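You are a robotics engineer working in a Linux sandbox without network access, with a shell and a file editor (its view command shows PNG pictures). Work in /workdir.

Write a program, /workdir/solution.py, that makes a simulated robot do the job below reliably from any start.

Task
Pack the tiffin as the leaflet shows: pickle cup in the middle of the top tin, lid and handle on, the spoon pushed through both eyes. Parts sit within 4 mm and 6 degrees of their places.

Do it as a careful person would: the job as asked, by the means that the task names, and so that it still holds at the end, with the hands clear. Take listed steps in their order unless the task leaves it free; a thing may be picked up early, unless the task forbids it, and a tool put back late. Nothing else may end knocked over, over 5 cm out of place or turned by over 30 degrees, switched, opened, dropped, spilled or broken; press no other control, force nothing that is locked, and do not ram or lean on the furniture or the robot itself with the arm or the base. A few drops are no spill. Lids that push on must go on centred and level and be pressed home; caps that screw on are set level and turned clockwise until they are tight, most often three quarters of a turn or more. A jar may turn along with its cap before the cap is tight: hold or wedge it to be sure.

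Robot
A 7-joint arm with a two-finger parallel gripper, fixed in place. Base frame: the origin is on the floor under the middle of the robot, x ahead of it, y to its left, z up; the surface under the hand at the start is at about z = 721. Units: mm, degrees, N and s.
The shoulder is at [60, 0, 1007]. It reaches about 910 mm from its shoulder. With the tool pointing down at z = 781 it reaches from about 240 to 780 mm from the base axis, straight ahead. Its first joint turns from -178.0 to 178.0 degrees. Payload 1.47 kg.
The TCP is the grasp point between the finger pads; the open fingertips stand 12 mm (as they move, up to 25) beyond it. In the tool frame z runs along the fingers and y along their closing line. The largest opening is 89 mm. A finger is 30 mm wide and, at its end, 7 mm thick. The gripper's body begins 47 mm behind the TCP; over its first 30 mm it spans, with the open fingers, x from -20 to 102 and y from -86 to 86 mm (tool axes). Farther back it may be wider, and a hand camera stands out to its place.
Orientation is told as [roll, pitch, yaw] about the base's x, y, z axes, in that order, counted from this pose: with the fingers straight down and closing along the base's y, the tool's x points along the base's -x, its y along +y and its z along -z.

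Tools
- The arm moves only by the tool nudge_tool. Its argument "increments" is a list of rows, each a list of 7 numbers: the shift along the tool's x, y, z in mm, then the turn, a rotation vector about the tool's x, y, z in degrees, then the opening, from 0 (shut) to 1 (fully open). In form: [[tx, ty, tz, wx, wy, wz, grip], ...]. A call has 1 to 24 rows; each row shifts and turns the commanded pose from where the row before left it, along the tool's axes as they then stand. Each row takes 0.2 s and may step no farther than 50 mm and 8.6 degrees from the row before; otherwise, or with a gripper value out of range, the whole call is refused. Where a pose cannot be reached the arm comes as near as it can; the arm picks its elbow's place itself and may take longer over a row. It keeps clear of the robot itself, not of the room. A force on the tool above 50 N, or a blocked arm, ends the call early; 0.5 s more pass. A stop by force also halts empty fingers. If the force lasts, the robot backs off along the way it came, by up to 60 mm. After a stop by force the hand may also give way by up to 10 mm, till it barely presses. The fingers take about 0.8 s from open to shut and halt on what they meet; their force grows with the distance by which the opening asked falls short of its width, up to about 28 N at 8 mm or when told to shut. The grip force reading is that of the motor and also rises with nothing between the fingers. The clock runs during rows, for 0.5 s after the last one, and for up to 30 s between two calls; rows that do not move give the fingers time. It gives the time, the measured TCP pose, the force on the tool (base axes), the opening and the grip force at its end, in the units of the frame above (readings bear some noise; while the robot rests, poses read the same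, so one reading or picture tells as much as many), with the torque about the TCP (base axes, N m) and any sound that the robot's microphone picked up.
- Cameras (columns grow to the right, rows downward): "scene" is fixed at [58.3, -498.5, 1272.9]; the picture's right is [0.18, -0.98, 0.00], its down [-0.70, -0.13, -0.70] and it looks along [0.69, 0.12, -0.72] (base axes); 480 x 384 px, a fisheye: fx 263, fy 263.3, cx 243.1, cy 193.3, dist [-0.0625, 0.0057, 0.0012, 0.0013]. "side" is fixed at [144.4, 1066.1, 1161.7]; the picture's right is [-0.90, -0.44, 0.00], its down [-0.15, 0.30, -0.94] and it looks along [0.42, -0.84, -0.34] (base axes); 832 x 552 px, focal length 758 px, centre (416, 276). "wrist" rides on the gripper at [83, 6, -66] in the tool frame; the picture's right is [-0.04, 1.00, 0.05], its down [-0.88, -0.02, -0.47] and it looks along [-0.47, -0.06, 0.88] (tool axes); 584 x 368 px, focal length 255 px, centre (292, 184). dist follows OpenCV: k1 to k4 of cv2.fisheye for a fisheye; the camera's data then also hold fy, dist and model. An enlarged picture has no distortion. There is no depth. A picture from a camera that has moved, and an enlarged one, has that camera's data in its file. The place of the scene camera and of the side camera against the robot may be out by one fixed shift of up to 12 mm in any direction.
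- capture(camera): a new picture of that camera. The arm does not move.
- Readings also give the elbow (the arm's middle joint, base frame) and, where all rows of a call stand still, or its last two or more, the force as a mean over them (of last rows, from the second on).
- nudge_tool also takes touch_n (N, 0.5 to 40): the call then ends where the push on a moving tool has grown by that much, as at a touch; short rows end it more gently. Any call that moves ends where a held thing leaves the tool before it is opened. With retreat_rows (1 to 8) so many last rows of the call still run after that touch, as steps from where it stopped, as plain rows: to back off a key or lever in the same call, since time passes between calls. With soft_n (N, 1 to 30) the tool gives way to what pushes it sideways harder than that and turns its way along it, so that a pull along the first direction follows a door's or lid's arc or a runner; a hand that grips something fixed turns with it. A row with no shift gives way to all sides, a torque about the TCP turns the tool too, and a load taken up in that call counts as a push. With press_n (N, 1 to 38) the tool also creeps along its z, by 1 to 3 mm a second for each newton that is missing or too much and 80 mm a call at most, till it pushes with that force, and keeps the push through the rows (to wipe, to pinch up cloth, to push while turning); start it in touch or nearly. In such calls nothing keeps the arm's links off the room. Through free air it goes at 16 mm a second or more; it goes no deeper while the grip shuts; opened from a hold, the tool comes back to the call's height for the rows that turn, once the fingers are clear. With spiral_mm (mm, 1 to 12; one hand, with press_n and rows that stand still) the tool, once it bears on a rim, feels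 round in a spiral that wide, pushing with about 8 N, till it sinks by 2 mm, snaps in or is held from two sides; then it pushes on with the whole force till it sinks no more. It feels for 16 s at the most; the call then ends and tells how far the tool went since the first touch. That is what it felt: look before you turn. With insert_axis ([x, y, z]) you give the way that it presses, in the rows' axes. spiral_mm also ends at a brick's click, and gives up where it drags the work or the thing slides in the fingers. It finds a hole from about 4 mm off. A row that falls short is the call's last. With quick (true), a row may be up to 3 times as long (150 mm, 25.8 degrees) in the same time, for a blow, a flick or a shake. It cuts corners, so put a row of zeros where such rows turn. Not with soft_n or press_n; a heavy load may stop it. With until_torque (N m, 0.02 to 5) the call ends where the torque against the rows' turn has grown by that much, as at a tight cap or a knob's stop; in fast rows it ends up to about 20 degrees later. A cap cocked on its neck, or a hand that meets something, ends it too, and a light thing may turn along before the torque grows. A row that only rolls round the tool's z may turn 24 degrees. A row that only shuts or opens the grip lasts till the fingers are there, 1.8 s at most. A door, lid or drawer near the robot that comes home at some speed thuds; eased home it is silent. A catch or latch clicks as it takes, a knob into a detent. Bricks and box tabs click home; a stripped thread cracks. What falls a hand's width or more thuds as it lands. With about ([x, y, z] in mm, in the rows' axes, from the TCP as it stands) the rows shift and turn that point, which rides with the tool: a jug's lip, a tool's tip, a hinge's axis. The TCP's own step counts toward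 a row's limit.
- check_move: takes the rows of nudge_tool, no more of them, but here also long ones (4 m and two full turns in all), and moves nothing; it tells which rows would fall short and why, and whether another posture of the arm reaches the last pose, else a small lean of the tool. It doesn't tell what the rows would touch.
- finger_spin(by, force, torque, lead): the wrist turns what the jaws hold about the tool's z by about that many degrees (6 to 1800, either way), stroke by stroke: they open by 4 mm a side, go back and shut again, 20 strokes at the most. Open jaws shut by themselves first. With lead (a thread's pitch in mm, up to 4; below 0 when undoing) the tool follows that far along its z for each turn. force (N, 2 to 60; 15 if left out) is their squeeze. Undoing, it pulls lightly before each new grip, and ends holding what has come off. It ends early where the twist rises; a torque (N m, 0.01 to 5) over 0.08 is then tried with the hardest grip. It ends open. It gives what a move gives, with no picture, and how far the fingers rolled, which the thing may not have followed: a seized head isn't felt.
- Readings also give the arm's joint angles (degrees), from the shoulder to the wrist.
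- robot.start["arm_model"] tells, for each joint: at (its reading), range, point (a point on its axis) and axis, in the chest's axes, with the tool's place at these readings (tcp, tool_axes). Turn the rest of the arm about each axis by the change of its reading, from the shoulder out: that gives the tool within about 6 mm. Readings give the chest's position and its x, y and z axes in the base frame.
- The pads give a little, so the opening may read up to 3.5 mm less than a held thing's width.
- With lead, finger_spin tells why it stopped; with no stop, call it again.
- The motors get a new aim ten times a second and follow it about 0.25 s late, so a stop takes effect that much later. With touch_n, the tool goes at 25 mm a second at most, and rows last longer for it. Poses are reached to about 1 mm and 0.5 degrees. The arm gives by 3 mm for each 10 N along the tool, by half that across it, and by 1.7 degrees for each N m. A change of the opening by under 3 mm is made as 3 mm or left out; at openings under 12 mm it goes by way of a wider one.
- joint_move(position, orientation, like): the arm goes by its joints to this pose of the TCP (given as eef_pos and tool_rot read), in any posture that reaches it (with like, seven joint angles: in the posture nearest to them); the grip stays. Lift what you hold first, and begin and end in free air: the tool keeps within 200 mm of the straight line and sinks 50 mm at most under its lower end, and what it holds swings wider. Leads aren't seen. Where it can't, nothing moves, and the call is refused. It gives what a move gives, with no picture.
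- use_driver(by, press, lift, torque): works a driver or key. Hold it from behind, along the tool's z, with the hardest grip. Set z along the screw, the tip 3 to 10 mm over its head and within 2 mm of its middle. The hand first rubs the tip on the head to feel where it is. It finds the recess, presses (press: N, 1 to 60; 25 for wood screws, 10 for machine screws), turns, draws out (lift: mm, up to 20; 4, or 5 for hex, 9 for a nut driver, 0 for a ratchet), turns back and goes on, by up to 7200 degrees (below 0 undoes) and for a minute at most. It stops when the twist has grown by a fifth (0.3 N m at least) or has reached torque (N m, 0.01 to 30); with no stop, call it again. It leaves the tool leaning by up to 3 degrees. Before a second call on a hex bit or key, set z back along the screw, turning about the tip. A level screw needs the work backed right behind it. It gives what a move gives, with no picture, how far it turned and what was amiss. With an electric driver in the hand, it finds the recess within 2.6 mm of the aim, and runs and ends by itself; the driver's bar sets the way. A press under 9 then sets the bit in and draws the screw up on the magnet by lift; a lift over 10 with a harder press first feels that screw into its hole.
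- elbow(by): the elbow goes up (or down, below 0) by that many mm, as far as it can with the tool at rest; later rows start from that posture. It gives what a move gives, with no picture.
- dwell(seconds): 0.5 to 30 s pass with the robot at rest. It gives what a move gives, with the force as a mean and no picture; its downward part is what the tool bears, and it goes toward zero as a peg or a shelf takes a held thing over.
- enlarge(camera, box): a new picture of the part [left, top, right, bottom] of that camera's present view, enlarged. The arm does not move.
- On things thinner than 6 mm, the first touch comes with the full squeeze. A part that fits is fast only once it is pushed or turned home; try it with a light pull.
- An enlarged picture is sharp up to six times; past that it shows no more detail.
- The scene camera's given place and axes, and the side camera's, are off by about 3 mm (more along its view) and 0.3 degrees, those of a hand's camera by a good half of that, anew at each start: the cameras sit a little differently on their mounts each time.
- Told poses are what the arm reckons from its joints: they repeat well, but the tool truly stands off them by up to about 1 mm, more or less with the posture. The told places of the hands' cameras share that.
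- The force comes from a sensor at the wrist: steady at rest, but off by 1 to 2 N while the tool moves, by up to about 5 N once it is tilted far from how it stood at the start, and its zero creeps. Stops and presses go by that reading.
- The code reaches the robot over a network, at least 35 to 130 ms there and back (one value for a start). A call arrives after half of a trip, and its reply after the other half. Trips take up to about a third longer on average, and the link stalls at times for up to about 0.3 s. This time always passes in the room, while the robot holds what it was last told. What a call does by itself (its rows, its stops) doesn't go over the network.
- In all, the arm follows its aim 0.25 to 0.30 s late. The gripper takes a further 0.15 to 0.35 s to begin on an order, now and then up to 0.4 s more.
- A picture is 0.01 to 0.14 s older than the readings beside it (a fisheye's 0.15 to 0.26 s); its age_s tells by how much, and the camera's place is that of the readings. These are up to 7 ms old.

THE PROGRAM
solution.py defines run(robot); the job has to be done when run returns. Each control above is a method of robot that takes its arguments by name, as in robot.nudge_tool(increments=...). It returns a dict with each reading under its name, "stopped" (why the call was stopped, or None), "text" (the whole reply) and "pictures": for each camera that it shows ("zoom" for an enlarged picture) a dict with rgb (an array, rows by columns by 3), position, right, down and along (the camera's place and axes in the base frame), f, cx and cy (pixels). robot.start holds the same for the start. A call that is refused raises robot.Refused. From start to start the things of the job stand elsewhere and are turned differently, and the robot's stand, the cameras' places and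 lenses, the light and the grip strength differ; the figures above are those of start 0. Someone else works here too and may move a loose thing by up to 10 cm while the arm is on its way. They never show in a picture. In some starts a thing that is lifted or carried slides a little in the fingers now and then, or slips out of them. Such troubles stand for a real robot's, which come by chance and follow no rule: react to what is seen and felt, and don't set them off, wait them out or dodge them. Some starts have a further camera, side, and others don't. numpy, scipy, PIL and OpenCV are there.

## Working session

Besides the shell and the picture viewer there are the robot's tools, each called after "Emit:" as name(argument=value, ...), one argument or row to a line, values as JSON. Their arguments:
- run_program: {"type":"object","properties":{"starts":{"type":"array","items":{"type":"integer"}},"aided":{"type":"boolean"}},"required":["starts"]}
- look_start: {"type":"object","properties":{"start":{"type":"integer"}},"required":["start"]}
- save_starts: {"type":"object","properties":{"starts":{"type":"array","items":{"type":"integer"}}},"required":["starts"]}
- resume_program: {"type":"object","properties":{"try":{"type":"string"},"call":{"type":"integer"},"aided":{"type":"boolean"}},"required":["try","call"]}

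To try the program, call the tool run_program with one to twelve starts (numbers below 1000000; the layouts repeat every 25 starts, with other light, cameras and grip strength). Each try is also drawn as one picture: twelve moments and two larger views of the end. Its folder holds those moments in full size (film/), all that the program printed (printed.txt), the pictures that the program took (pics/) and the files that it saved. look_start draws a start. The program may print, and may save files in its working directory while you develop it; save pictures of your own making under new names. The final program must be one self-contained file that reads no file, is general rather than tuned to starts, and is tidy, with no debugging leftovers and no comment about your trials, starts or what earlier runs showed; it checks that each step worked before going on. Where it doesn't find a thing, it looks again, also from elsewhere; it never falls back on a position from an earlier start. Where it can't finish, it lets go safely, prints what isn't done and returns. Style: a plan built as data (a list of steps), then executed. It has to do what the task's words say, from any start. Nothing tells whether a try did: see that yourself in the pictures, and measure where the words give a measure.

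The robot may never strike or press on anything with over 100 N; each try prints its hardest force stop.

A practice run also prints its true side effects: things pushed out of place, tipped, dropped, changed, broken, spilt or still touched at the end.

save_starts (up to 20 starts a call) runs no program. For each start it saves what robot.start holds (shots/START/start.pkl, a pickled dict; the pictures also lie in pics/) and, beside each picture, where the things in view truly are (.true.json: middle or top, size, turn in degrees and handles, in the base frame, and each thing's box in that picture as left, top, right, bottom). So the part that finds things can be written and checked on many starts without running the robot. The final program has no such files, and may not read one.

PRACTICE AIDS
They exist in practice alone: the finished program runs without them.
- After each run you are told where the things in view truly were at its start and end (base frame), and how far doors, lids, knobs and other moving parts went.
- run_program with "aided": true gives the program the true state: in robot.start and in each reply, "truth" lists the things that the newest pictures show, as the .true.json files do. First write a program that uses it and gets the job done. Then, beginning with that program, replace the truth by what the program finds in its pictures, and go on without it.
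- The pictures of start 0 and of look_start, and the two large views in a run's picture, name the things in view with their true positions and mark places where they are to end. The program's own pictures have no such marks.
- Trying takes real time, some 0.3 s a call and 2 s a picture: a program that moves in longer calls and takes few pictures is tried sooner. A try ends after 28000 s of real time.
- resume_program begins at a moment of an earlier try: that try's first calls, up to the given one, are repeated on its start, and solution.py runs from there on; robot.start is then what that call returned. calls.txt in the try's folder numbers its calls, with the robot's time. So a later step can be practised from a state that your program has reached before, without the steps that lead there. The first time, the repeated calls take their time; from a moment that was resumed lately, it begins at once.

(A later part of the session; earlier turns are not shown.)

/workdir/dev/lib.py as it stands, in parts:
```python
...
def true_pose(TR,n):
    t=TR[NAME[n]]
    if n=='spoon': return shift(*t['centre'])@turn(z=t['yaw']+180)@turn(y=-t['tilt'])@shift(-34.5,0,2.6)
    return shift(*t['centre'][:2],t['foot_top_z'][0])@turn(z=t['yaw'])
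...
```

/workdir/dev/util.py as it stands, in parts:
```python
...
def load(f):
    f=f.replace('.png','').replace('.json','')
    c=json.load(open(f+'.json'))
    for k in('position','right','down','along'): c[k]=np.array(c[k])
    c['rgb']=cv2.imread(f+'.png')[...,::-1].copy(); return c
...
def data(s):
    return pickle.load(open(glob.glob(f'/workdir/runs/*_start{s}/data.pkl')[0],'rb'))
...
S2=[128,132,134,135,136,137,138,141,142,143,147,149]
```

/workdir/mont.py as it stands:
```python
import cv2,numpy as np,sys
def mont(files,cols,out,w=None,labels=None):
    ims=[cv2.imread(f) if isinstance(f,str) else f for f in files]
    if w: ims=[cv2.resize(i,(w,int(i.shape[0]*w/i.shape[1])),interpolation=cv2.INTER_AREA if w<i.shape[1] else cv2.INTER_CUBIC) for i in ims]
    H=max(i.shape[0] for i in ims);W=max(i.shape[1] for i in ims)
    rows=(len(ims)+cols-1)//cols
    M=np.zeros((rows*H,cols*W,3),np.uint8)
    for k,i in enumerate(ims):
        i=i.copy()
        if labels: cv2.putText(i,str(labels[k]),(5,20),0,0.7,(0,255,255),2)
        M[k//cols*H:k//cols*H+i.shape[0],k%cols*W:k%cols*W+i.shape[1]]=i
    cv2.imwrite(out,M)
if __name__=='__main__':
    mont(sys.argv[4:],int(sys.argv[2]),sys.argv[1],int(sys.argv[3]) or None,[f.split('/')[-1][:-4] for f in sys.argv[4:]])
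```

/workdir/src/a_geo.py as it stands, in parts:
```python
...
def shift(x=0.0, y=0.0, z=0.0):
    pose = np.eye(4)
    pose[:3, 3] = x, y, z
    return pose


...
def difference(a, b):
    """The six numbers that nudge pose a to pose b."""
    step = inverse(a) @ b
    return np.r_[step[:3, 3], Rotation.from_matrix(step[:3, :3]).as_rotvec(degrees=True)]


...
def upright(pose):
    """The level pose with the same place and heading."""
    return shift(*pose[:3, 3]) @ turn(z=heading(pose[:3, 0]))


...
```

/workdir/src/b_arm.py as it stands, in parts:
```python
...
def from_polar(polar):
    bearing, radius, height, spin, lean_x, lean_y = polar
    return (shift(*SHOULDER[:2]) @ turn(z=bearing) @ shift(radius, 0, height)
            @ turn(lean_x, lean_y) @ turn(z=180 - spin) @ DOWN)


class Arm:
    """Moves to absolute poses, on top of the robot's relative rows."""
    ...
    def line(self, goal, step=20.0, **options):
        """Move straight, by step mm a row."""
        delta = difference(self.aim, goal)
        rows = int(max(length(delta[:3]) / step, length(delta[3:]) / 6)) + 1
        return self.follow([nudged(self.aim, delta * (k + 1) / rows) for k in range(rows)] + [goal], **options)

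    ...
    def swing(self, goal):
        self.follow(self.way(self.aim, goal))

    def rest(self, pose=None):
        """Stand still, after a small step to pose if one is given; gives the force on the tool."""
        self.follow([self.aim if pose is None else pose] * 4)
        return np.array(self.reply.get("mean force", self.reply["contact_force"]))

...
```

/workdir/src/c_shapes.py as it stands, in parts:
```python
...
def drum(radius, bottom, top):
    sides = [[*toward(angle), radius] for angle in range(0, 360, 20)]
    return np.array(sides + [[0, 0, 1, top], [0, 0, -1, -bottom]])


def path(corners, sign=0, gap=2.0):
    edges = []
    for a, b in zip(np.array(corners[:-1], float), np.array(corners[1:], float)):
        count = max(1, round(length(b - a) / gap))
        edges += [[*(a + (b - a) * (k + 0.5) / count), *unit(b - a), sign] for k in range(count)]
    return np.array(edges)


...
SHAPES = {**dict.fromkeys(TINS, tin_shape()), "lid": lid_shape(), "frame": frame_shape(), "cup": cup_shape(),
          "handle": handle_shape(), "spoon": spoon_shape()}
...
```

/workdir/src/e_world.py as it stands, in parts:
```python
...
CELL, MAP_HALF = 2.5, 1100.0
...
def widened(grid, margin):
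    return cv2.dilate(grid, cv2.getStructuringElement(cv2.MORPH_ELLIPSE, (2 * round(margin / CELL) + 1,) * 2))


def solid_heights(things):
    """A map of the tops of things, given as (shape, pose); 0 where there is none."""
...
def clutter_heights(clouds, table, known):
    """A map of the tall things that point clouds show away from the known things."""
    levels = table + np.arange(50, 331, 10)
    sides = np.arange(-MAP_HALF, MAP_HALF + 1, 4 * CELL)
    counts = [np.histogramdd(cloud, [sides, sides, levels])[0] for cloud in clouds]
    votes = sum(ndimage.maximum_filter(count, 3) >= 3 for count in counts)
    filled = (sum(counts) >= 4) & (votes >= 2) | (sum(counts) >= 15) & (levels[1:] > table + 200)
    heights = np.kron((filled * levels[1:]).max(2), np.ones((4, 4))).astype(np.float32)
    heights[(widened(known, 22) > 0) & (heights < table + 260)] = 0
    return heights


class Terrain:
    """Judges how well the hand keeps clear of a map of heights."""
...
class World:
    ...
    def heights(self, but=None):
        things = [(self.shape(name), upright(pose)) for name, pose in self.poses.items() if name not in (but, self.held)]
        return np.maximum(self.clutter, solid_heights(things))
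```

View /workdir/runs/015_start0/f04.jpg

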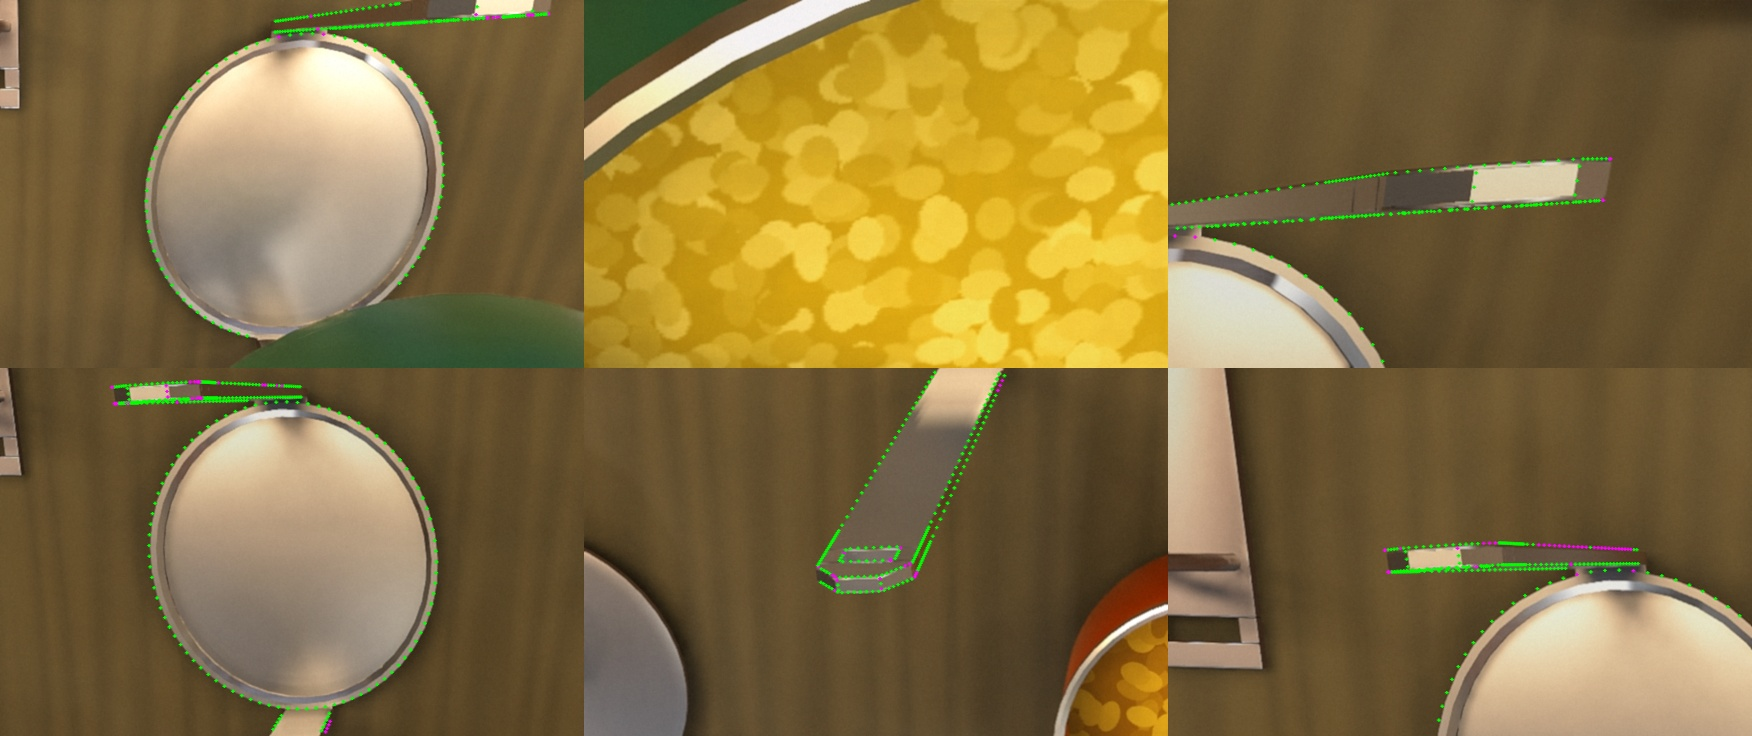

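View /workdir/start0/pics/000_scene.png

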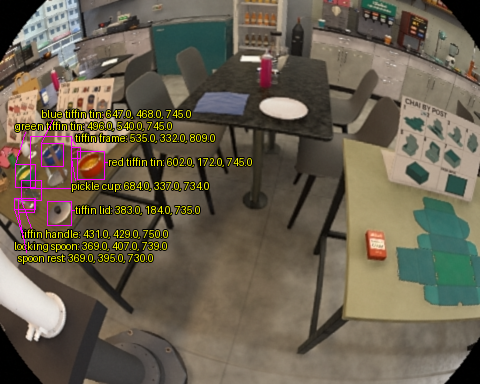

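View /workdir/runs/015_start0/f21.jpg

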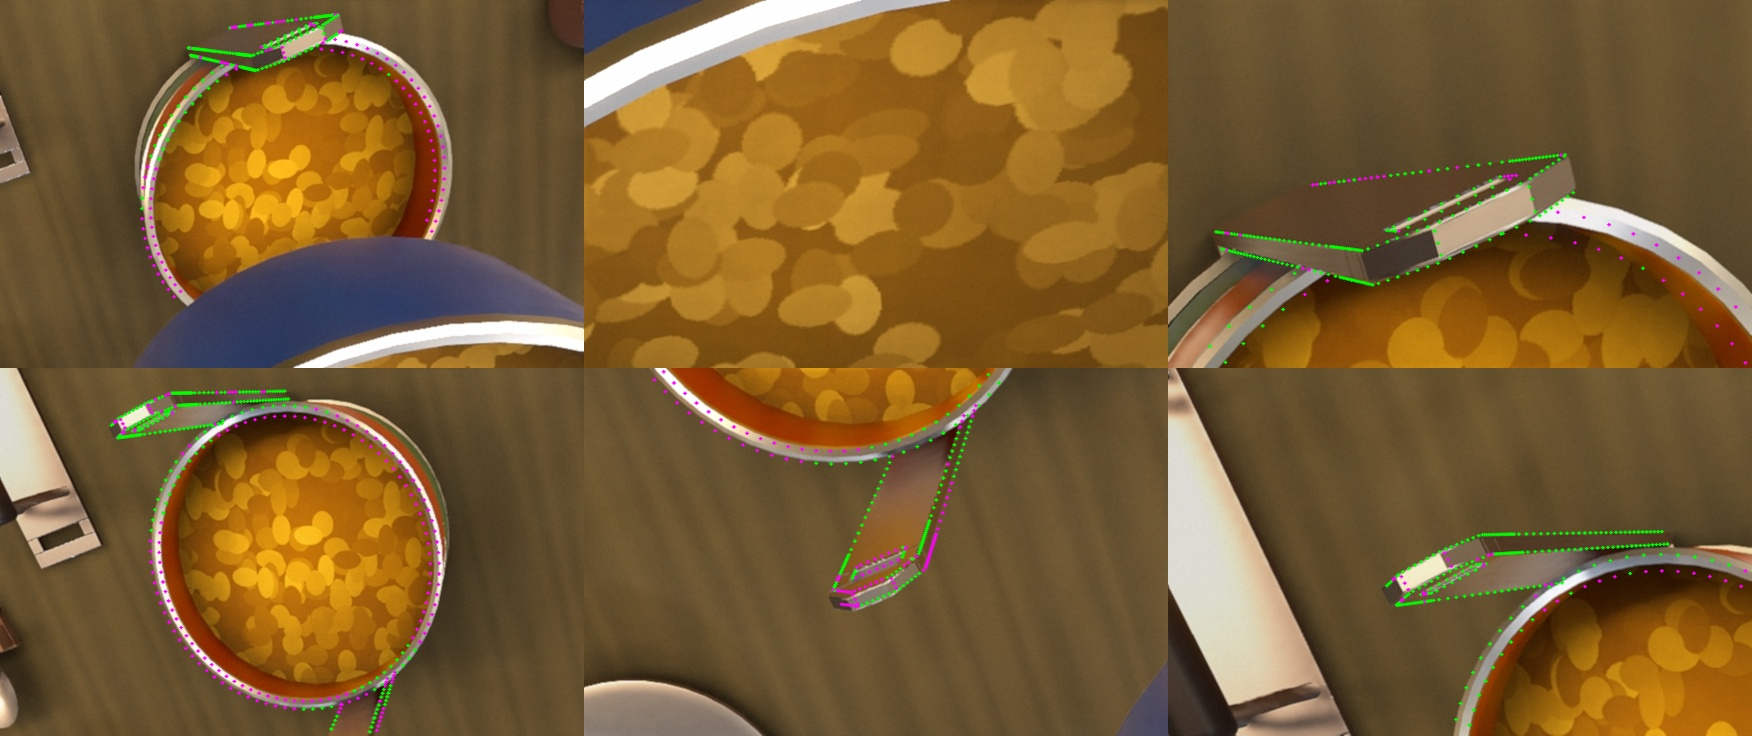

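View /workdir/runs/015_start0/f64.jpg

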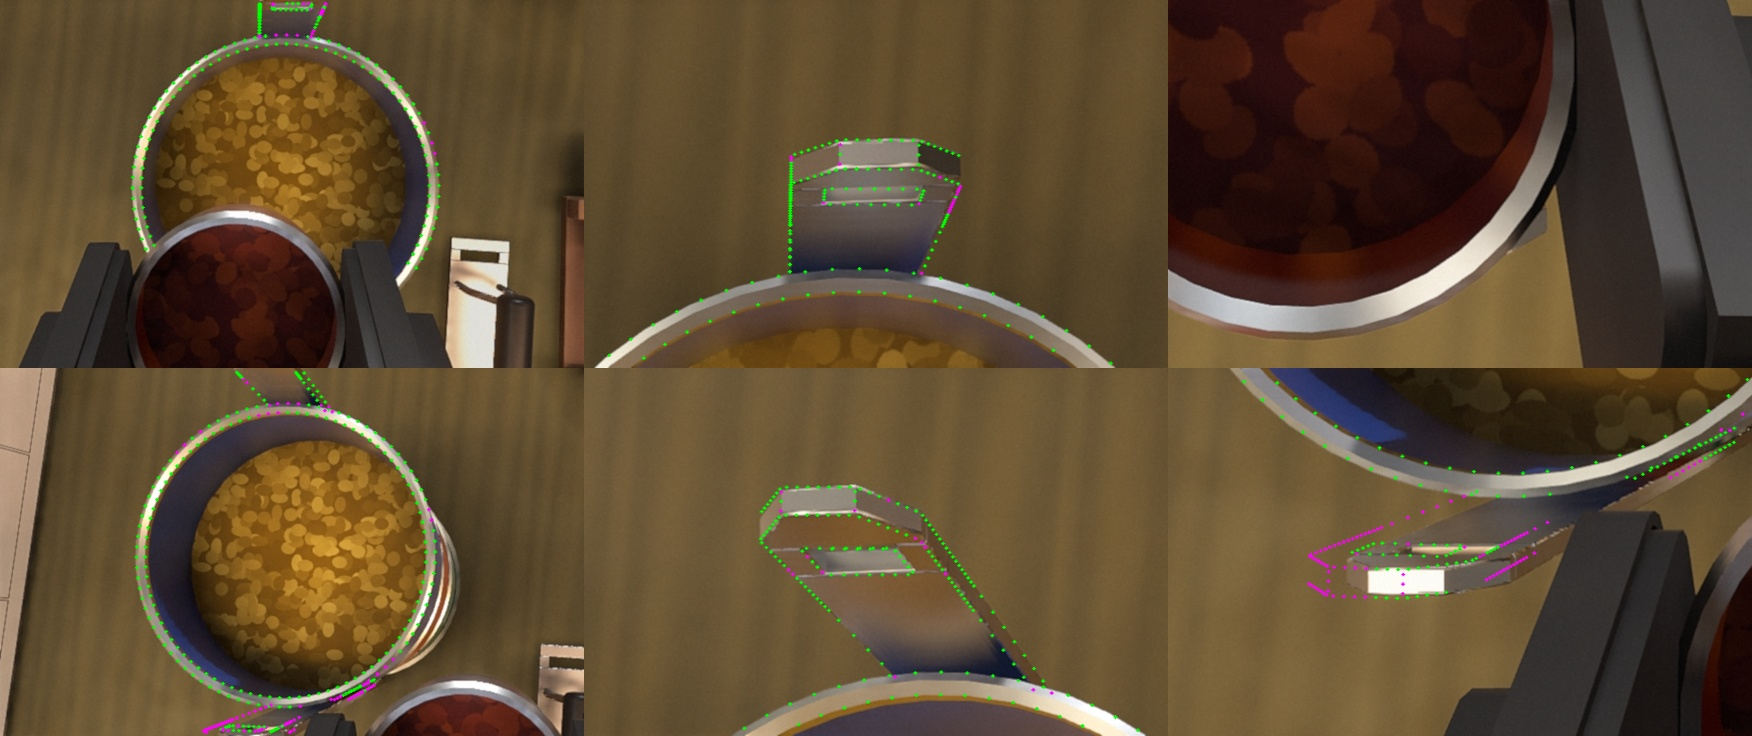

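```bash
cd /workdir && sed -n '/STEP green/,/STEP pickle/p' runs/015_start0/log.txt | grep -v -E "glance|search|travel" | cut -c1-170
```

```text
[84 50s] STEP green tin into the frame
[84 50s] pick green tin cost 3.98 (0, 47.5, 32) [ 54.86 690.62 777.01  -5.14  -0.     0.  ] 614.86
[92 89s]   track green tin 0.88 [-1.46  0.16 -0.25  0.    0.    0.  ] err [ 1.2  1.2 -1. ] -0.0 tilt 0 f01.jpg
[96 98s]   track green tin 0.97 [-0.32 -0.23  0.06  0.    0.    0.  ] err [ 0.9  0.9 -0.9] -0.0 tilt 0 f02.jpg
[106 112s]   take: short by 0.38
[107 114s]   take: opening 4.8 27.1
[109 116s]   hold6 green tin 0.97 [ 0.62 -0.73 -0.35  0.24  0.2  -0.  ] err [-0.1  0.8 -1.2] 0.0 tilt 1 f03.jpg
[109 116s]   hold3 green tin 0.98 [ 0.9  -1.22 -0.75  0.    0.    0.  ] err [ 0.2  0.3 -1.6] -0.0 tilt 1 
[109 116s]   seating 3.99
[109 116s]   seating 3.99
[122 133s]   track frame 0.8 [-0.13  0.56 -0.31  0.    0.    0.48] err [ 1.5  0.7 -1. ] 0.1 tilt 0 f04.jpg
[124 135s]   hold6 green tin 0.84 [ 0.05 -0.69 -0.88 -0.97 -0.08 -0.  ] err [ 1.8 -0.1 -1.5] -0.0 tilt 1 f05.jpg
[124 135s]   hold3 green tin 0.73 [-0.27  0.52  0.07  0.   -0.   -0.  ] err [ 0.9  0.8 -0.6] 0.0 tilt 1 
[136 158s]   lower [-1.   -0.44  6.12] [ 0.2   0.61 -0.31  0.12 -0.19  0.06]
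[149 172s] confirm green tin 0.97 [ 0.49 -1.1  -0.33  0.65] err [ 1.6  1.2 -1.3] -0.0 tilt 0 f06.jpg
[149 172s] STEP red tin onto the green one
[149 172s] pick red tin cost 8.24 (0, 47.5, 32) [ 13.2  549.85 777.01  23.2    0.     0.  ] 474.15
[158 181s]   track red tin 0.98 [-0.57  0.18 -0.47  0.    0.    0.  ] err [ 1.   0.5 -1.2] -0.0 tilt 0 f07.jpg
[162 191s]   track red tin 0.08 [10.29 -0.43 -0.    0.    0.    0.  ] err [ 90.3 -34.   -1.2] -0.0 tilt 0 f08.jpg
[173 198s] pick red tin cost 7.25 (0, 47.5, 32) [ 27.14 469.76 776.92 -52.86  -0.     0.  ] 394.13
[180 204s]   track red tin 1.0 [-0.97  0.26  0.09  0.    0.    0.  ] err [ 0.9  0.3 -0.7] -0.0 tilt 0 f09.jpg
[184 214s]   track red tin 0.98 [-0.45  0.05 -0.02  0.    0.    0.  ] err [ 0.4  0.3 -0.7] -0.0 tilt 0 f10.jpg
[194 228s]   take: short by -1.29
[195 230s]   take: opening 5.2 27.1
[197 232s]   hold6 red tin 0.99 [ 0.77 -0.59 -0.48  0.09  0.46  0.  ] err [ 0.6  0.5 -0.8] -0.0 tilt 1 f11.jpg
[197 232s]   hold3 red tin 0.98 [ 1.3  -0.89 -0.92 -0.    0.    0.  ] err [ 1.1  0.2 -1.3] 0.0 tilt 1 
[197 232s]   seating 3.9
[197 232s]   seating 3.9
[210 248s]   track frame 0.75 [-0.03 -0.6  -0.17  0.    0.   -1.04] err [ 2.1  0.6 -1.2] -0.9 tilt 0 f12.jpg
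[212 249s]   hold6 red tin 0.93 [-0.63  0.55  0.66  0.12  0.43 -0.  ] err [ 0.3  0.5 -0.5] -0.0 tilt 1 f13.jpg
[212 249s]   hold3 red tin 0.92 [-0.12  0.2   0.22  0.   -0.   -0.  ] err [ 0.8  0.2 -1. ] 0.0 tilt 1 
[221 267s]   lower [-1.53  0.27  3.17] [ 1.17 -0.52  2.45  0.03 -0.41  0.19]
[223 268s]   hold6 red tin 0.87 [-0.17 -0.22  0.45  0.04 -0.04  0.  ] err [ 0.6  0.5 -1.5] 0.0 tilt 0 f14.jpg
[223 268s]   hold3 red tin 0.87 [-0.2  -0.26  0.43  0.   -0.    0.  ] err [ 0.6  0.5 -1.6] -0.0 tilt 0 
[229 276s]   lower [-1.98 -0.13  2.94] [ 1.18 -0.99  2.66  0.2  -0.03  0.09]
[231 277s]   hold6 red tin 0.9 [0.06 0.52 0.16 0.19 0.05 0.  ] err [ 0.6  1.2 -0.7] 0.0 tilt 1 f15.jpg
[231 277s]   hold3 red tin 0.89 [ 0.23  0.26 -0.02 -0.    0.   -0.  ] err [ 0.7  0.9 -0.9] 0.0 tilt 1 
[237 285s]   lower [-1.16  0.89  3.12] [ 1.12 -0.75  3.41  0.08 -0.12  0.09]
[239 286s]   hold6 red tin 0.8 [-0.39 -1.07 -0.89 -1.44  0.46 -0.  ] err [ 0.  -0.  -2.2] 0.0 tilt 1 f16.jpg
[239 286s]   hold3 red tin 0.82 [-0.1   0.1   0.11 -0.    0.   -0.  ] err [ 0.3  1.2 -1.2] -0.0 tilt 1 
[249 300s]   lower [-0.87 -0.19  4.56] [ 1.73 -1.08  0.24  0.2  -0.04 -0.01]
[262 313s] confirm red tin 0.94 [-0.93 -1.66 -0.12  0.54] err [ 1.8  0.7 -1.3] -0.0 tilt 0 f17.jpg
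[262 313s] STEP blue tin onto the red one
[262 313s] pick blue tin cost 8.73 (0, 47.5, 32) [ 39.06 705.95 777.01 -80.94  -0.     0.  ] 630.18
[271 321s]   track blue tin 0.98 [-1.33 -0.21  0.2   0.    0.    0.  ] err [ 1.   0.4 -0.5] 0.0 tilt 0 f18.jpg
[275 331s]   track blue tin 0.99 [-0.59  0.19 -0.05  0.    0.    0.  ] err [ 0.4  0.6 -0.6] 0.0 tilt 0 f19.jpg
[285 345s]   take: short by 0.93
[286 347s]   take: opening 5.2 26.8
[288 349s]   hold6 blue tin 0.93 [ 1.31 -1.89 -0.66 -0.3   0.04  0.  ] err [ 0.2  0.6 -0.9] 0.0 tilt 0 f20.jpg
[288 349s]   hold3 blue tin 0.93 [ 1.3  -1.66 -0.67  0.   -0.    0.  ] err [ 0.2  0.8 -0.9] -0.0 tilt 0 
[288 349s]   seating 2.58
[288 349s]   seating 2.58
[301 366s]   track frame 0.58 [-1.63  0.   -1.71  0.    0.    1.43] err [ 2.1  0.  -2.9] 0.5 tilt 0 f21.jpg
[303 368s]   hold6 blue tin 0.92 [-0.53 -0.38  0.06 -0.34  0.32 -0.  ] err [ 0.6  0.8 -0.8] 0.0 tilt 1 f22.jpg
[303 368s]   hold3 blue tin 0.93 [-0.13 -0.18 -0.26  0.    0.    0.  ] err [ 1.   0.6 -1.1] -0.0 tilt 1 
[314 386s]   lower [-0.68 -0.08  3.82] [0.43 1.05 1.51 0.12 0.19 0.06]
[327 399s] confirm blue tin 0.96 [-0.34 -1.23  1.73  0.46] err [ 1.3 -0.3 -1.1] -0.0 tilt 0 f23.jpg
[327 399s] STEP pickle cup into the middle of the blue tin
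```

```bash
cd /workdir && sed -n '186,196p;213,222p' runs/015_start0/calls.txt | cut -c1-260; cat dev/dbg.py | head -60; cat dev/lib.py dev/util.py
```

```text
186 215.9 s nudge_tool
187 218.1 s nudge_tool
188 219.5 s nudge_tool
189 220.9 s nudge_tool
190 222.2 s nudge_tool
191 223.6 s nudge_tool
192 225.0 s nudge_tool
193 226.4 s nudge_tool
194 227.8 s nudge_tool
195 229.8 s nudge_tool
196 231.5 s nudge_tool
213 250.4 s nudge_tool
214 251.7 s nudge_tool
215 257.1 s nudge_tool
216 259.7 s nudge_tool
217 261.1 s nudge_tool
218 262.5 s nudge_tool
219 263.9 s nudge_tool
220 265.2 s nudge_tool
221 266.6 s nudge_tool
222 267.9 s nudge_tool
import pickle, time
np.set_printoptions(precision=2,suppress=True,linewidth=200)
def show(a,tag=''):
    r=a.reply; print(tag,r['time'],r['eef_pos'],r['tool_rot'],'F',r['contact_force'],'M',r['moment'],'o',r['opening'],r['grasp_force'],r['joint angles'],r['stopped'],[ (k,r[k]) for k in r if k not in('stopped','text','time','eef_pos','tool_rot','contact_force','moment','opening','grasp_force','joint angles','elbow','chest position','chest axes','truth','pictures','arm_model') and not k.startswith('joints allow')])
def campose(c):
    T=shift(*c['position']); T[:3,:3]=np.c_[c['right'],c['down'],c['along']]; return T
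def proj(c,P):
    q=carry(inverse(campose(c)),np.atleast_2d(P)); return q[:,:2]/q[:,2:]*c['f']+[c['cx'],c['cy']]
TR={}
def cap(robot,cam='wrist'):
    r=robot.capture(camera=cam); TR.update({t['name']:t for t in r.get('truth',[])}); return r['pictures'][cam]
def zoom(robot,c,P,rad,cam='wrist'):
    u,v=proj(c,P)[0]; h=rad*c['f']/((np.array(P)-c['position'])@c['along']); H,W=c['rgb'].shape[:2]; w=h*W/H
    try: r=robot.enlarge(camera=cam,box=[int(max(0,u-w)),int(max(0,v-h)),int(min(W,u+w)),int(min(H,v+h))])
    except robot.Refused as e: print('refused',e); return
    TR.update({t['name']:t for t in r.get('truth',[])}); return r['pictures']['zoom']
import glob as _g
for _f in sorted(_g.glob('/workdir/src/*.py')): exec(compile(open(_f).read(),_f,'exec'))
from util import *
import time
np.set_printoptions(precision=2,suppress=True,linewidth=200)
NAME={'green tin':'green tiffin tin','red tin':'red tiffin tin','blue tin':'blue tiffin tin','lid':'tiffin lid','frame':'tiffin frame','cup':'pickle cup','handle':'tiffin handle','spoon':'locking spoon','rest':'spoon rest'}
def true_pose(TR,n):
    t=TR[NAME[n]]
    if n=='spoon': return shift(*t['centre'])@turn(z=t['yaw']+180)@turn(y=-t['tilt'])@shift(-34.5,0,2.6)
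    return shift(*t['centre'][:2],t['foot_top_z'][0])@turn(z=t['yaw'])
def draw(view,items,solids=(),k=1):
    im=cv2.resize(view.rgb[...,::-1].copy(),None,fx=k,fy=k,interpolation=cv2.INTER_CUBIC)
    for shape,pose in items:
        pr=Probe(shape,inverse(view.pose)@pose,view,0.8,list(solids))
        if not len(pr.points): continue
        for p,h in zip(pr.pixels,pr.hits()):
            cv2.circle(im,tuple(int(v) for v in np.rint(((p+.5)*k-.5)*16)),16,(0,255,0) if h>.5 else (255,0,255),-1,cv2.LINE_AA,4)
    return im
import json,cv2,numpy as np,glob,sys,pickle,os
sys.path.insert(0,'/workdir'); sys.path.insert(0,'/workdir/dev')
from mont import mont
def load(f):
    f=f.replace('.png','').replace('.json','')
    c=json.load(open(f+'.json'))
    for k in('position','right','down','along'): c[k]=np.array(c[k])
    c['rgb']=cv2.imread(f+'.png')[...,::-1].copy(); return c
def ray(c,u,v): return c['along']+c['right']*(u-c['cx'])/c['f']+c['down']*(v-c['cy'])/c['f']
def hit(c,u,v,p0,n):
    d=ray(c,u,v); return c['position']+d*((np.array(p0)-c['position'])@n)/(d@n)
def data(s):
    return pickle.load(open(glob.glob(f'/workdir/runs/*_start{s}/data.pkl')[0],'rb'))
STARTS=[s for s in range(100,125) if s!=118]
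def prj(c,P):
    d=P-c['position']; z=d@c['along']
    return np.stack([c['cx']+c['f']*(d@c['right'])/z,c['cy']+c['f']*(d@c['down'])/z],-1)
def rect(c,o,ex,ey,xr,yr,s=10,grid=5):
    xs=np.arange(xr[0],xr[1],1/s); ys=np.arange(yr[1],yr[0],-1/s)
    P=np.array(o,float)+xs[None,:,None]*np.array(ex)+ys[:,None,None]*np.array(ey)
    uv=(prj(c,P)-.5).astype(np.float32)
    im=cv2.remap(c['rgb'][...,::-1].copy(),uv[...,0],uv[...,1],cv2.INTER_CUBIC)
    if grid:
        for x in range(int(xr[0]),int(xr[1])):
            u=int(round((x-xr[0])*s)); cv2.line(im,(u,0),(u,4+6*(x%grid==0)),(0,255,255),1)
            if x%(grid*2 if s<12 else grid)==0: cv2.putText(im,str(x),(u-10,24),0,.4,(0,255,255),1)
        for y in range(int(yr[0]),int(yr[1])):
            v=int(round((yr[1]-y)*s)); cv2.line(im,(0,v),(4+6*(y%grid==0),v),(0,255,255),1)
            if y%grid==0: cv2.putText(im,str(y),(12,v+4),0,.4,(0,255,255),1)
        for x in range(int(xr[0]),int(xr[1])):
            for y in range(int(yr[0]),int(yr[1])):
                if x%grid==0 and y%grid==0: cv2.circle(im,(int(round((x-xr[0])*s)),int(round((yr[1]-y)*s))),1,(255,255,0),-1)
    return im
def tri(obs):
    A=np.zeros((3,3));b=np.zeros(3)
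    for c,u,v in obs:
        d=ray(c,u,v);d/=np.linalg.norm(d);M=np.eye(3)-np.outer(d,d);A+=M;b+=M@c['position']
    return np.linalg.solve(A,b)

S2=[128,132,134,135,136,137,138,141,142,143,147,149]
```

```bash
cd /workdir && cat src/a_geo.py src/b_arm.py > solution.py && cat >> solution.py <<'E'
np.set_printoptions(precision=1,suppress=True,linewidth=200)
def run(robot):
    f=open('log.txt','w')
    a=Arm(robot)
    def e(): return f"{(a.pose-a.aim)[:3,3]}"
    def er(): return f"{(a.aim[:3,:3]@difference(a.aim,a.pose)[3:]).round(2).tolist()}"
    for pol in [(35,560,1000,20,0,0),(45,690,980,-80,0,0),(25,400,980,120,0,0)]:
        a.swing(from_polar(pol)); print('arrive',e(),er(),file=f)
        a.rest(); print('rest',e(),file=f)
        a.rest(); print('rest',e(),er(),file=f)
        for d in ([0,0,-1.2],[.5,0,0],[-.5,0,0],[0,.5,0],[0,-.5,0],[0,0,.5],[0,0,-.5]):
            o=[]
            for k in range(5):
                a.rest(shift(*d)@a.aim); o.append(e())
            print(d,*o,er(),file=f)
        r=a.line(shift(z=-15)@a.aim,step=4,touch_n=0.5); print('touch',r,a.reply['stopped'],e(),a.reply['time'],file=f)
        for k in range(3): a.rest(); print(' rest',e(),file=f)
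        r=a.line(shift(z=15)@a.aim,step=4,touch_n=3); print('touch',r,a.reply['stopped'],e(),a.reply['time'],file=f)
        print(a.reply['text'],file=f)
E
```

```text
(no output)
```

Emit:
run_program(
  starts=[0],
  aided=true,
)

```text
start 0: the program crashed; ended at 69 s after 45 calls; force stops 0; side effects: none; picture: runs/016_start0/film.png
truly, at the start (base frame, mm): tiffin frame middle [535.0, 332.0, 809.0], turned -90.0 degrees; green tiffin tin middle [496.0, 540.0, 745.0], turned -20.0 degrees; red tiffin tin middle [602.0, 172.0, 745.0], turned -21.0 degrees; blue tiffin tin middle [647.0, 468.0, 745.0], turned -45.0 degrees; pickle cup middle [684.0, 337.0, 734.0], turned 84.0 degrees; tiffin lid middle [383.0, 184.0, 735.0], turned 161.0 degrees; tiffin handle middle [431.0, 429.0, 750.0], turned -94.0 degrees; locking spoon middle [369.0, 407.0, 739.0], turned -92.0 degrees; spoon rest middle [369.0, 395.0, 730.0], turned -92.0 degrees
truly, at the end (base frame, mm): tiffin frame middle [535.0, 332.0, 809.0], turned -90.0 degrees; green tiffin tin middle [496.0, 540.0, 745.0], turned -20.0 degrees; red tiffin tin middle [602.0, 172.0, 745.0], turned -21.0 degrees; blue tiffin tin middle [647.0, 468.0, 745.0], turned -45.0 degrees; pickle cup middle [684.0, 337.0, 734.0], turned 84.0 degrees; tiffin lid middle [383.0, 184.0, 735.0], turned 161.0 degrees; tiffin handle middle [431.0, 429.0, 750.0], turned -94.0 degrees; locking spoon middle [369.0, 407.0, 739.0], turned -92.0 degrees; stirring spoon middle [432.0, 696.0, 787.0], turned -59.0 degrees; green pot lid middle [553.0, 672.0, 735.0], turned 28.0 degrees; spoon rest middle [369.0, 395.0, 730.0], turned -92.0 degrees; white pot lid middle [651.0, 674.0, 735.0],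 turned 26.0 degrees; stirring spoon middle [409.0, 734.0, 787.0], turned -59.0 degrees; leaflet middle [829.0, 365.0, 854.0], turned -98.0 degrees; spoon block middle [405.0, 740.0, 739.0], turned -59.0 degrees; green fennel pot middle [571.0, 774.0, 756.0], turned 1.0 degrees
Traceback (most recent call last):
  File "solution.py", line 256, in run
    a.swing(from_polar(pol)); print('arrive',e(),er(),file=f)
    ~~~~~~~^^^^^^^^^^^^^^^^^
  File "solution.py", line 208, in swing
    self.follow(self.way(self.aim, goal))
    ~~~~~~~~~~~^^^^^^^^^^^^^^^^^^^^^^^^^^
  File "solution.py", line 185, in follow
    raise Trouble(stop)
<run_path>.Trouble: out of reach
```

```bash
cd /workdir && cat runs/016_start0/log.txt | cut -c1-400
```

```text
arrive [-0.  -0.1  0.1] [0.1, 0.03, -0.1]
rest [-0.1 -0.2  0.3]
rest [-0.1 -0.2  0.2] [0.12, -0.07, 0.0]
[0, 0, -1.2] [-0.2 -0.2  0.5] [-0.3 -0.2  0.5] [-0.2 -0.1  0.7] [-0.2 -0.2  1. ] [-0.3 -0.1  1. ] [0.12, -0.07, 0.0]
[0.5, 0, 0] [0.2 0.2 1.1] [-0.4  0.2  1.1] [0.2 0.2 1.3] [-0.3  0.2  1.3] [0.2 0.5 1. ] [0.12, -0.07, 0.0]
[-0.5, 0, 0] [-0.3  0.1  1.1] [0.2 0.1 1.1] [-0.2 -0.1  1.1] [ 0.3 -0.1  1.1] [-0.3 -0.2  1. ] [0.12, -0.07, 0.0]
[0, 0.5, 0] [-0.3 -0.6  1. ] [-0.4 -0.2  1.2] [-0.5 -0.7  1.2] [-0.5 -0.3  1.3] [-0.5 -0.8  1.3] [0.12, -0.07, 0.0]
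[0, -0.5, 0] [-0.5 -0.3  1.3] [-0.5  0.2  1.3] [-0.5 -0.5  1.1] [-0.5 -0.   1.1] [-0.4 -0.4  1. ] [0.12, -0.07, 0.0]
[0, 0, 0.5] [-0.4 -0.4  0.5] [-0.4 -0.4  0. ] [-0.4 -0.4  0.6] [-0.4 -0.4  0. ] [-0.5 -0.4  0.7] [0.12, -0.07, 0.0]
[0, 0, -0.5] [-0.5 -0.4  1.2] [-0.3 -0.2  0.7] [-0.3 -0.2  1.2] [-0.2 -0.2  0.5] [-0.2 -0.2  1.1] [0.12, -0.07, 0.0]
touch False stopped in row 5: the force on the tool changed by as much as was asked; the commanded pose now lies on the row's line, as far along as the tool got [0. 0. 0.] 59.2
 rest [0.  0.  0.1]
 rest [0.  0.  0.1]
 rest [0.  0.  0.1]
touch True None [-0.1  0.   0.3] 64.9
time: 64.9
eef_pos: [518.4, 320.8, 997.3]
tool_rot: [-0.1, 0.1, -165.0]
contact_force: [0.2, 0.4, -0.2]
moment: [-0.06, 0.03, -0.01]
opening: 88.8
grasp_force: 0.0
joint angles: [33.8, 16.4, 1.4, 91.1, -0.4, 72.4, 20.3]
elbow: [170.0, 75.2, 1273.0]
joints allow a turn about the tool's z of: [160.0, -200.0]
chest position: [0.2, 0.1, 1007.0]
chest axes: [[1.0, 0.0, 0.0], [0.0, 1.0, 0.0], [0.0, 0.0, 1.0]]
```

```bash
cd /workdir && ls dev v | head -80 | tr '\n' ' '; grep -l cloudS dev/*.py; python3 - <<'E'
import pickle
c=pickle.load(open('v/cloudS.pkl','rb')); print(type(c), list(c)[:3] if isinstance(c,dict) else len(c))
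k=list(c)[0]; print(type(c[k]), [getattr(x,'shape',type(x)) for x in c[k]])
c=pickle.load(open('v/calS.pkl','rb')); print([type(x) for x in c[k]])
import sys; sys.path.insert(0,'dev')
from util import *
d=data(128); print(type(d), d.keys() if isinstance(d,dict) else [type(x) for x in d])
TR=d['TR'] if isinstance(d,dict) else d[-1]
print(TR['spoon rest']); print(TR['leaflet'])
E
```

```text
dev: base.py dbg.py e1.py e2.py lib.py log.py t1.py t2.py t3.py t4.py t5.py t6.py util.py  v: a.png a1.png a2.png b.png cal0.pkl cal1.pkl cal128.pkl cal132.pkl cal134.pkl cal135.pkl cal136.pkl cal137.pkl cal138.pkl cal141.pkl cal142.pkl cal143.pkl cal147.pkl cal149.pkl cloud128.pkl cloud132.pkl cloud134.pkl cloud135.pkl cloud136.pkl cloud137.pkl cloud138.pkl cloud141.pkl cloud142.pkl cloud143.pkl cloud147.pkl cloud149.pkl o0 o1 Traceback (most recent call last):
  File "<stdin>", line 2, in <module>
FileNotFoundError: [Errno 2] No such file or directory: 'v/cloudS.pkl'
```

```bash
cd /workdir && grep -l "cloud" dev/*.py; cat dev/t6.py | cut -c1-250
```

```text
dev/t6.py
from lib import *
ims=[]
for s in S2:
    TR=data(s)['TR']; table=TR['tiffin lid']['foot_top_z'][0]; C=pickle.load(open(f'v/cloud{s}.pkl','rb'))
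    c=np.array(TR['tiffin frame']['centre'])+[-50,100,0]
    bins=[np.arange(c[0]-480,c[0]+481,10),np.arange(c[1]-480,c[1]+481,10),table+np.arange(-5,346,10)]
    H=[np.histogramdd(p,bins)[0] for p in C]
    votes=sum((ndimage.maximum_filter(h,3)>=3)*1 for h in H)
    occ=(votes>=2)&(sum(H)>=4)
    top=(occ*np.arange(1,36)).max(2)
    im=cv2.applyColorMap((np.sqrt(top/30)*255).clip(0,255).astype(np.uint8),cv2.COLORMAP_TURBO); im[top==0]=0
    ims.append(cv2.resize(im[::-1,::-1],None,fx=4,fy=4,interpolation=cv2.INTER_NEAREST))
mont(ims,4,'v/a.png',labels=S2)
```

```bash
cd /workdir && sed -i '1a def log(*a): pass' dev/lib.py && python3 - <<'E'
import re
p='src/c_shapes.py'; s=open(p).read()
s=s.replace("for angle in range(0, 360, 20)]","for angle in range(0, 360, 18)]")
open(p,'w').write(s)
p='src/e_world.py'; s=open(p).read()
s=s.replace("""    heights[(widened(known, 22) > 0) & (heights < table + 260)] = 0
    return heights
""","""    heights[(widened(known, 22) > 0) & (heights < table + 260)] = 0
    patches = ndimage.label(widened(heights, 5))[0]
    areas = np.bincount(patches.ravel(), heights.ravel() > 0) * CELL ** 2
    return heights * (areas[patches] > 450)
""")
open(p,'w').write(s)
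E
cat > dev/t7.py <<'E'
from lib import *
ims=[]
for s in S2:
    TR=data(s)['TR']; table=TR['tiffin lid']['foot_top_z'][0]; C=pickle.load(open(f'v/cloud{s}.pkl','rb'))
    known=solid_heights([(SHAPES[n],upright(true_pose(TR,n))) for n in SHAPES])
    cl=clutter_heights(C,table,known)
    h=cl[440:840,330:830]; im=cv2.applyColorMap(((h-table)/300*255).clip(0,255).astype(np.uint8),cv2.COLORMAP_TURBO); im[h==0]=0
    im[(known[440:840,330:830]>0)&(h==0)]=110
    ims.append(im[::-1,::-1].copy())
mont(ims,4,'v/a.png',labels=S2)
E
python3 dev/t7.py
```

```text
Traceback (most recent call last):
  File "/workdir/dev/t7.py", line 1, in <module>
    from lib import *
  File "/workdir/dev/lib.py", line 3, in <module>
    for _f in sorted(_g.glob('/workdir/src/*.py')): exec(compile(open(_f).read(),_f,'exec'))
                                                         ~~~~~~~^^^^^^^^^^^^^^^^^^^^^^^^^^^
  File "/workdir/src/g_spoon.py", line 3
    def take_spoon(self):
IndentationError: unexpected indent
```

View /workdir/v/a.png

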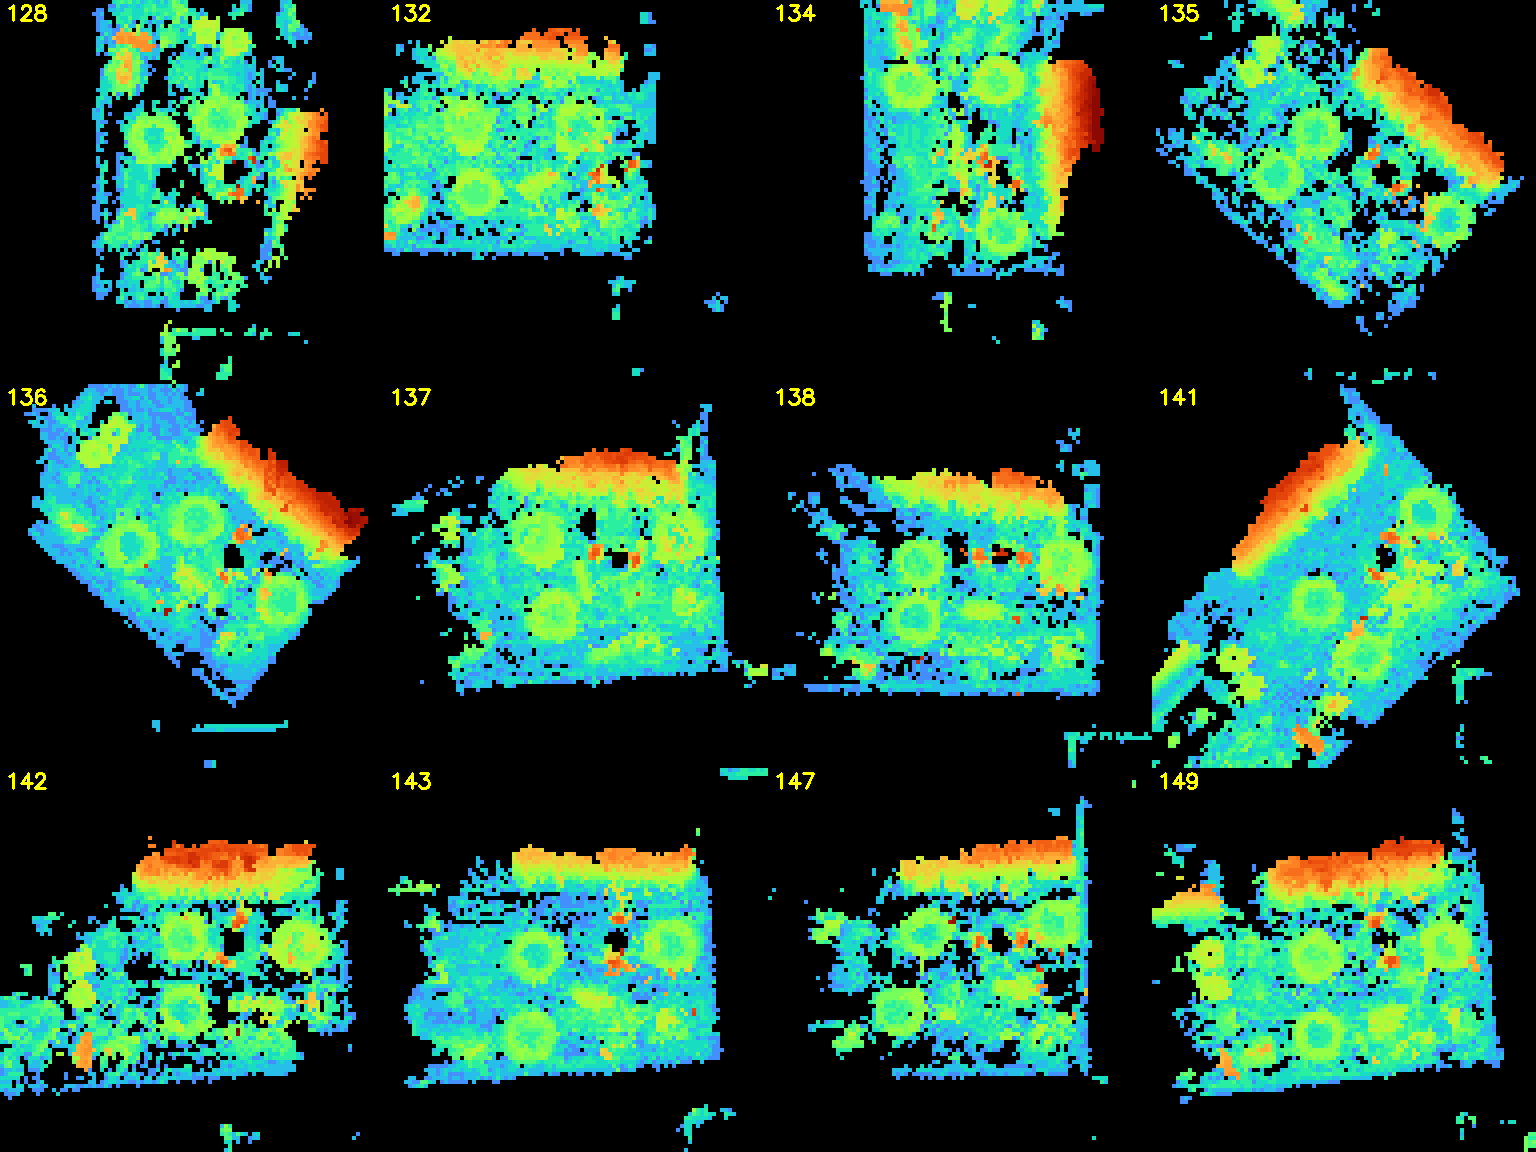

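```bash
cd /workdir && python3 - <<'E'
p='dev/lib.py'; s=open(p).read()
s=s.replace("for _f in sorted(_g.glob('/workdir/src/*.py')): exec(compile(open(_f).read(),_f,'exec'))","exec(compile(''.join(open(_f).read() for _f in sorted(_g.glob('/workdir/src/*.py'))),'solution.py','exec'))")
open(p,'w').write(s)
E
python3 dev/t7.py
```

```text
(no output)
```

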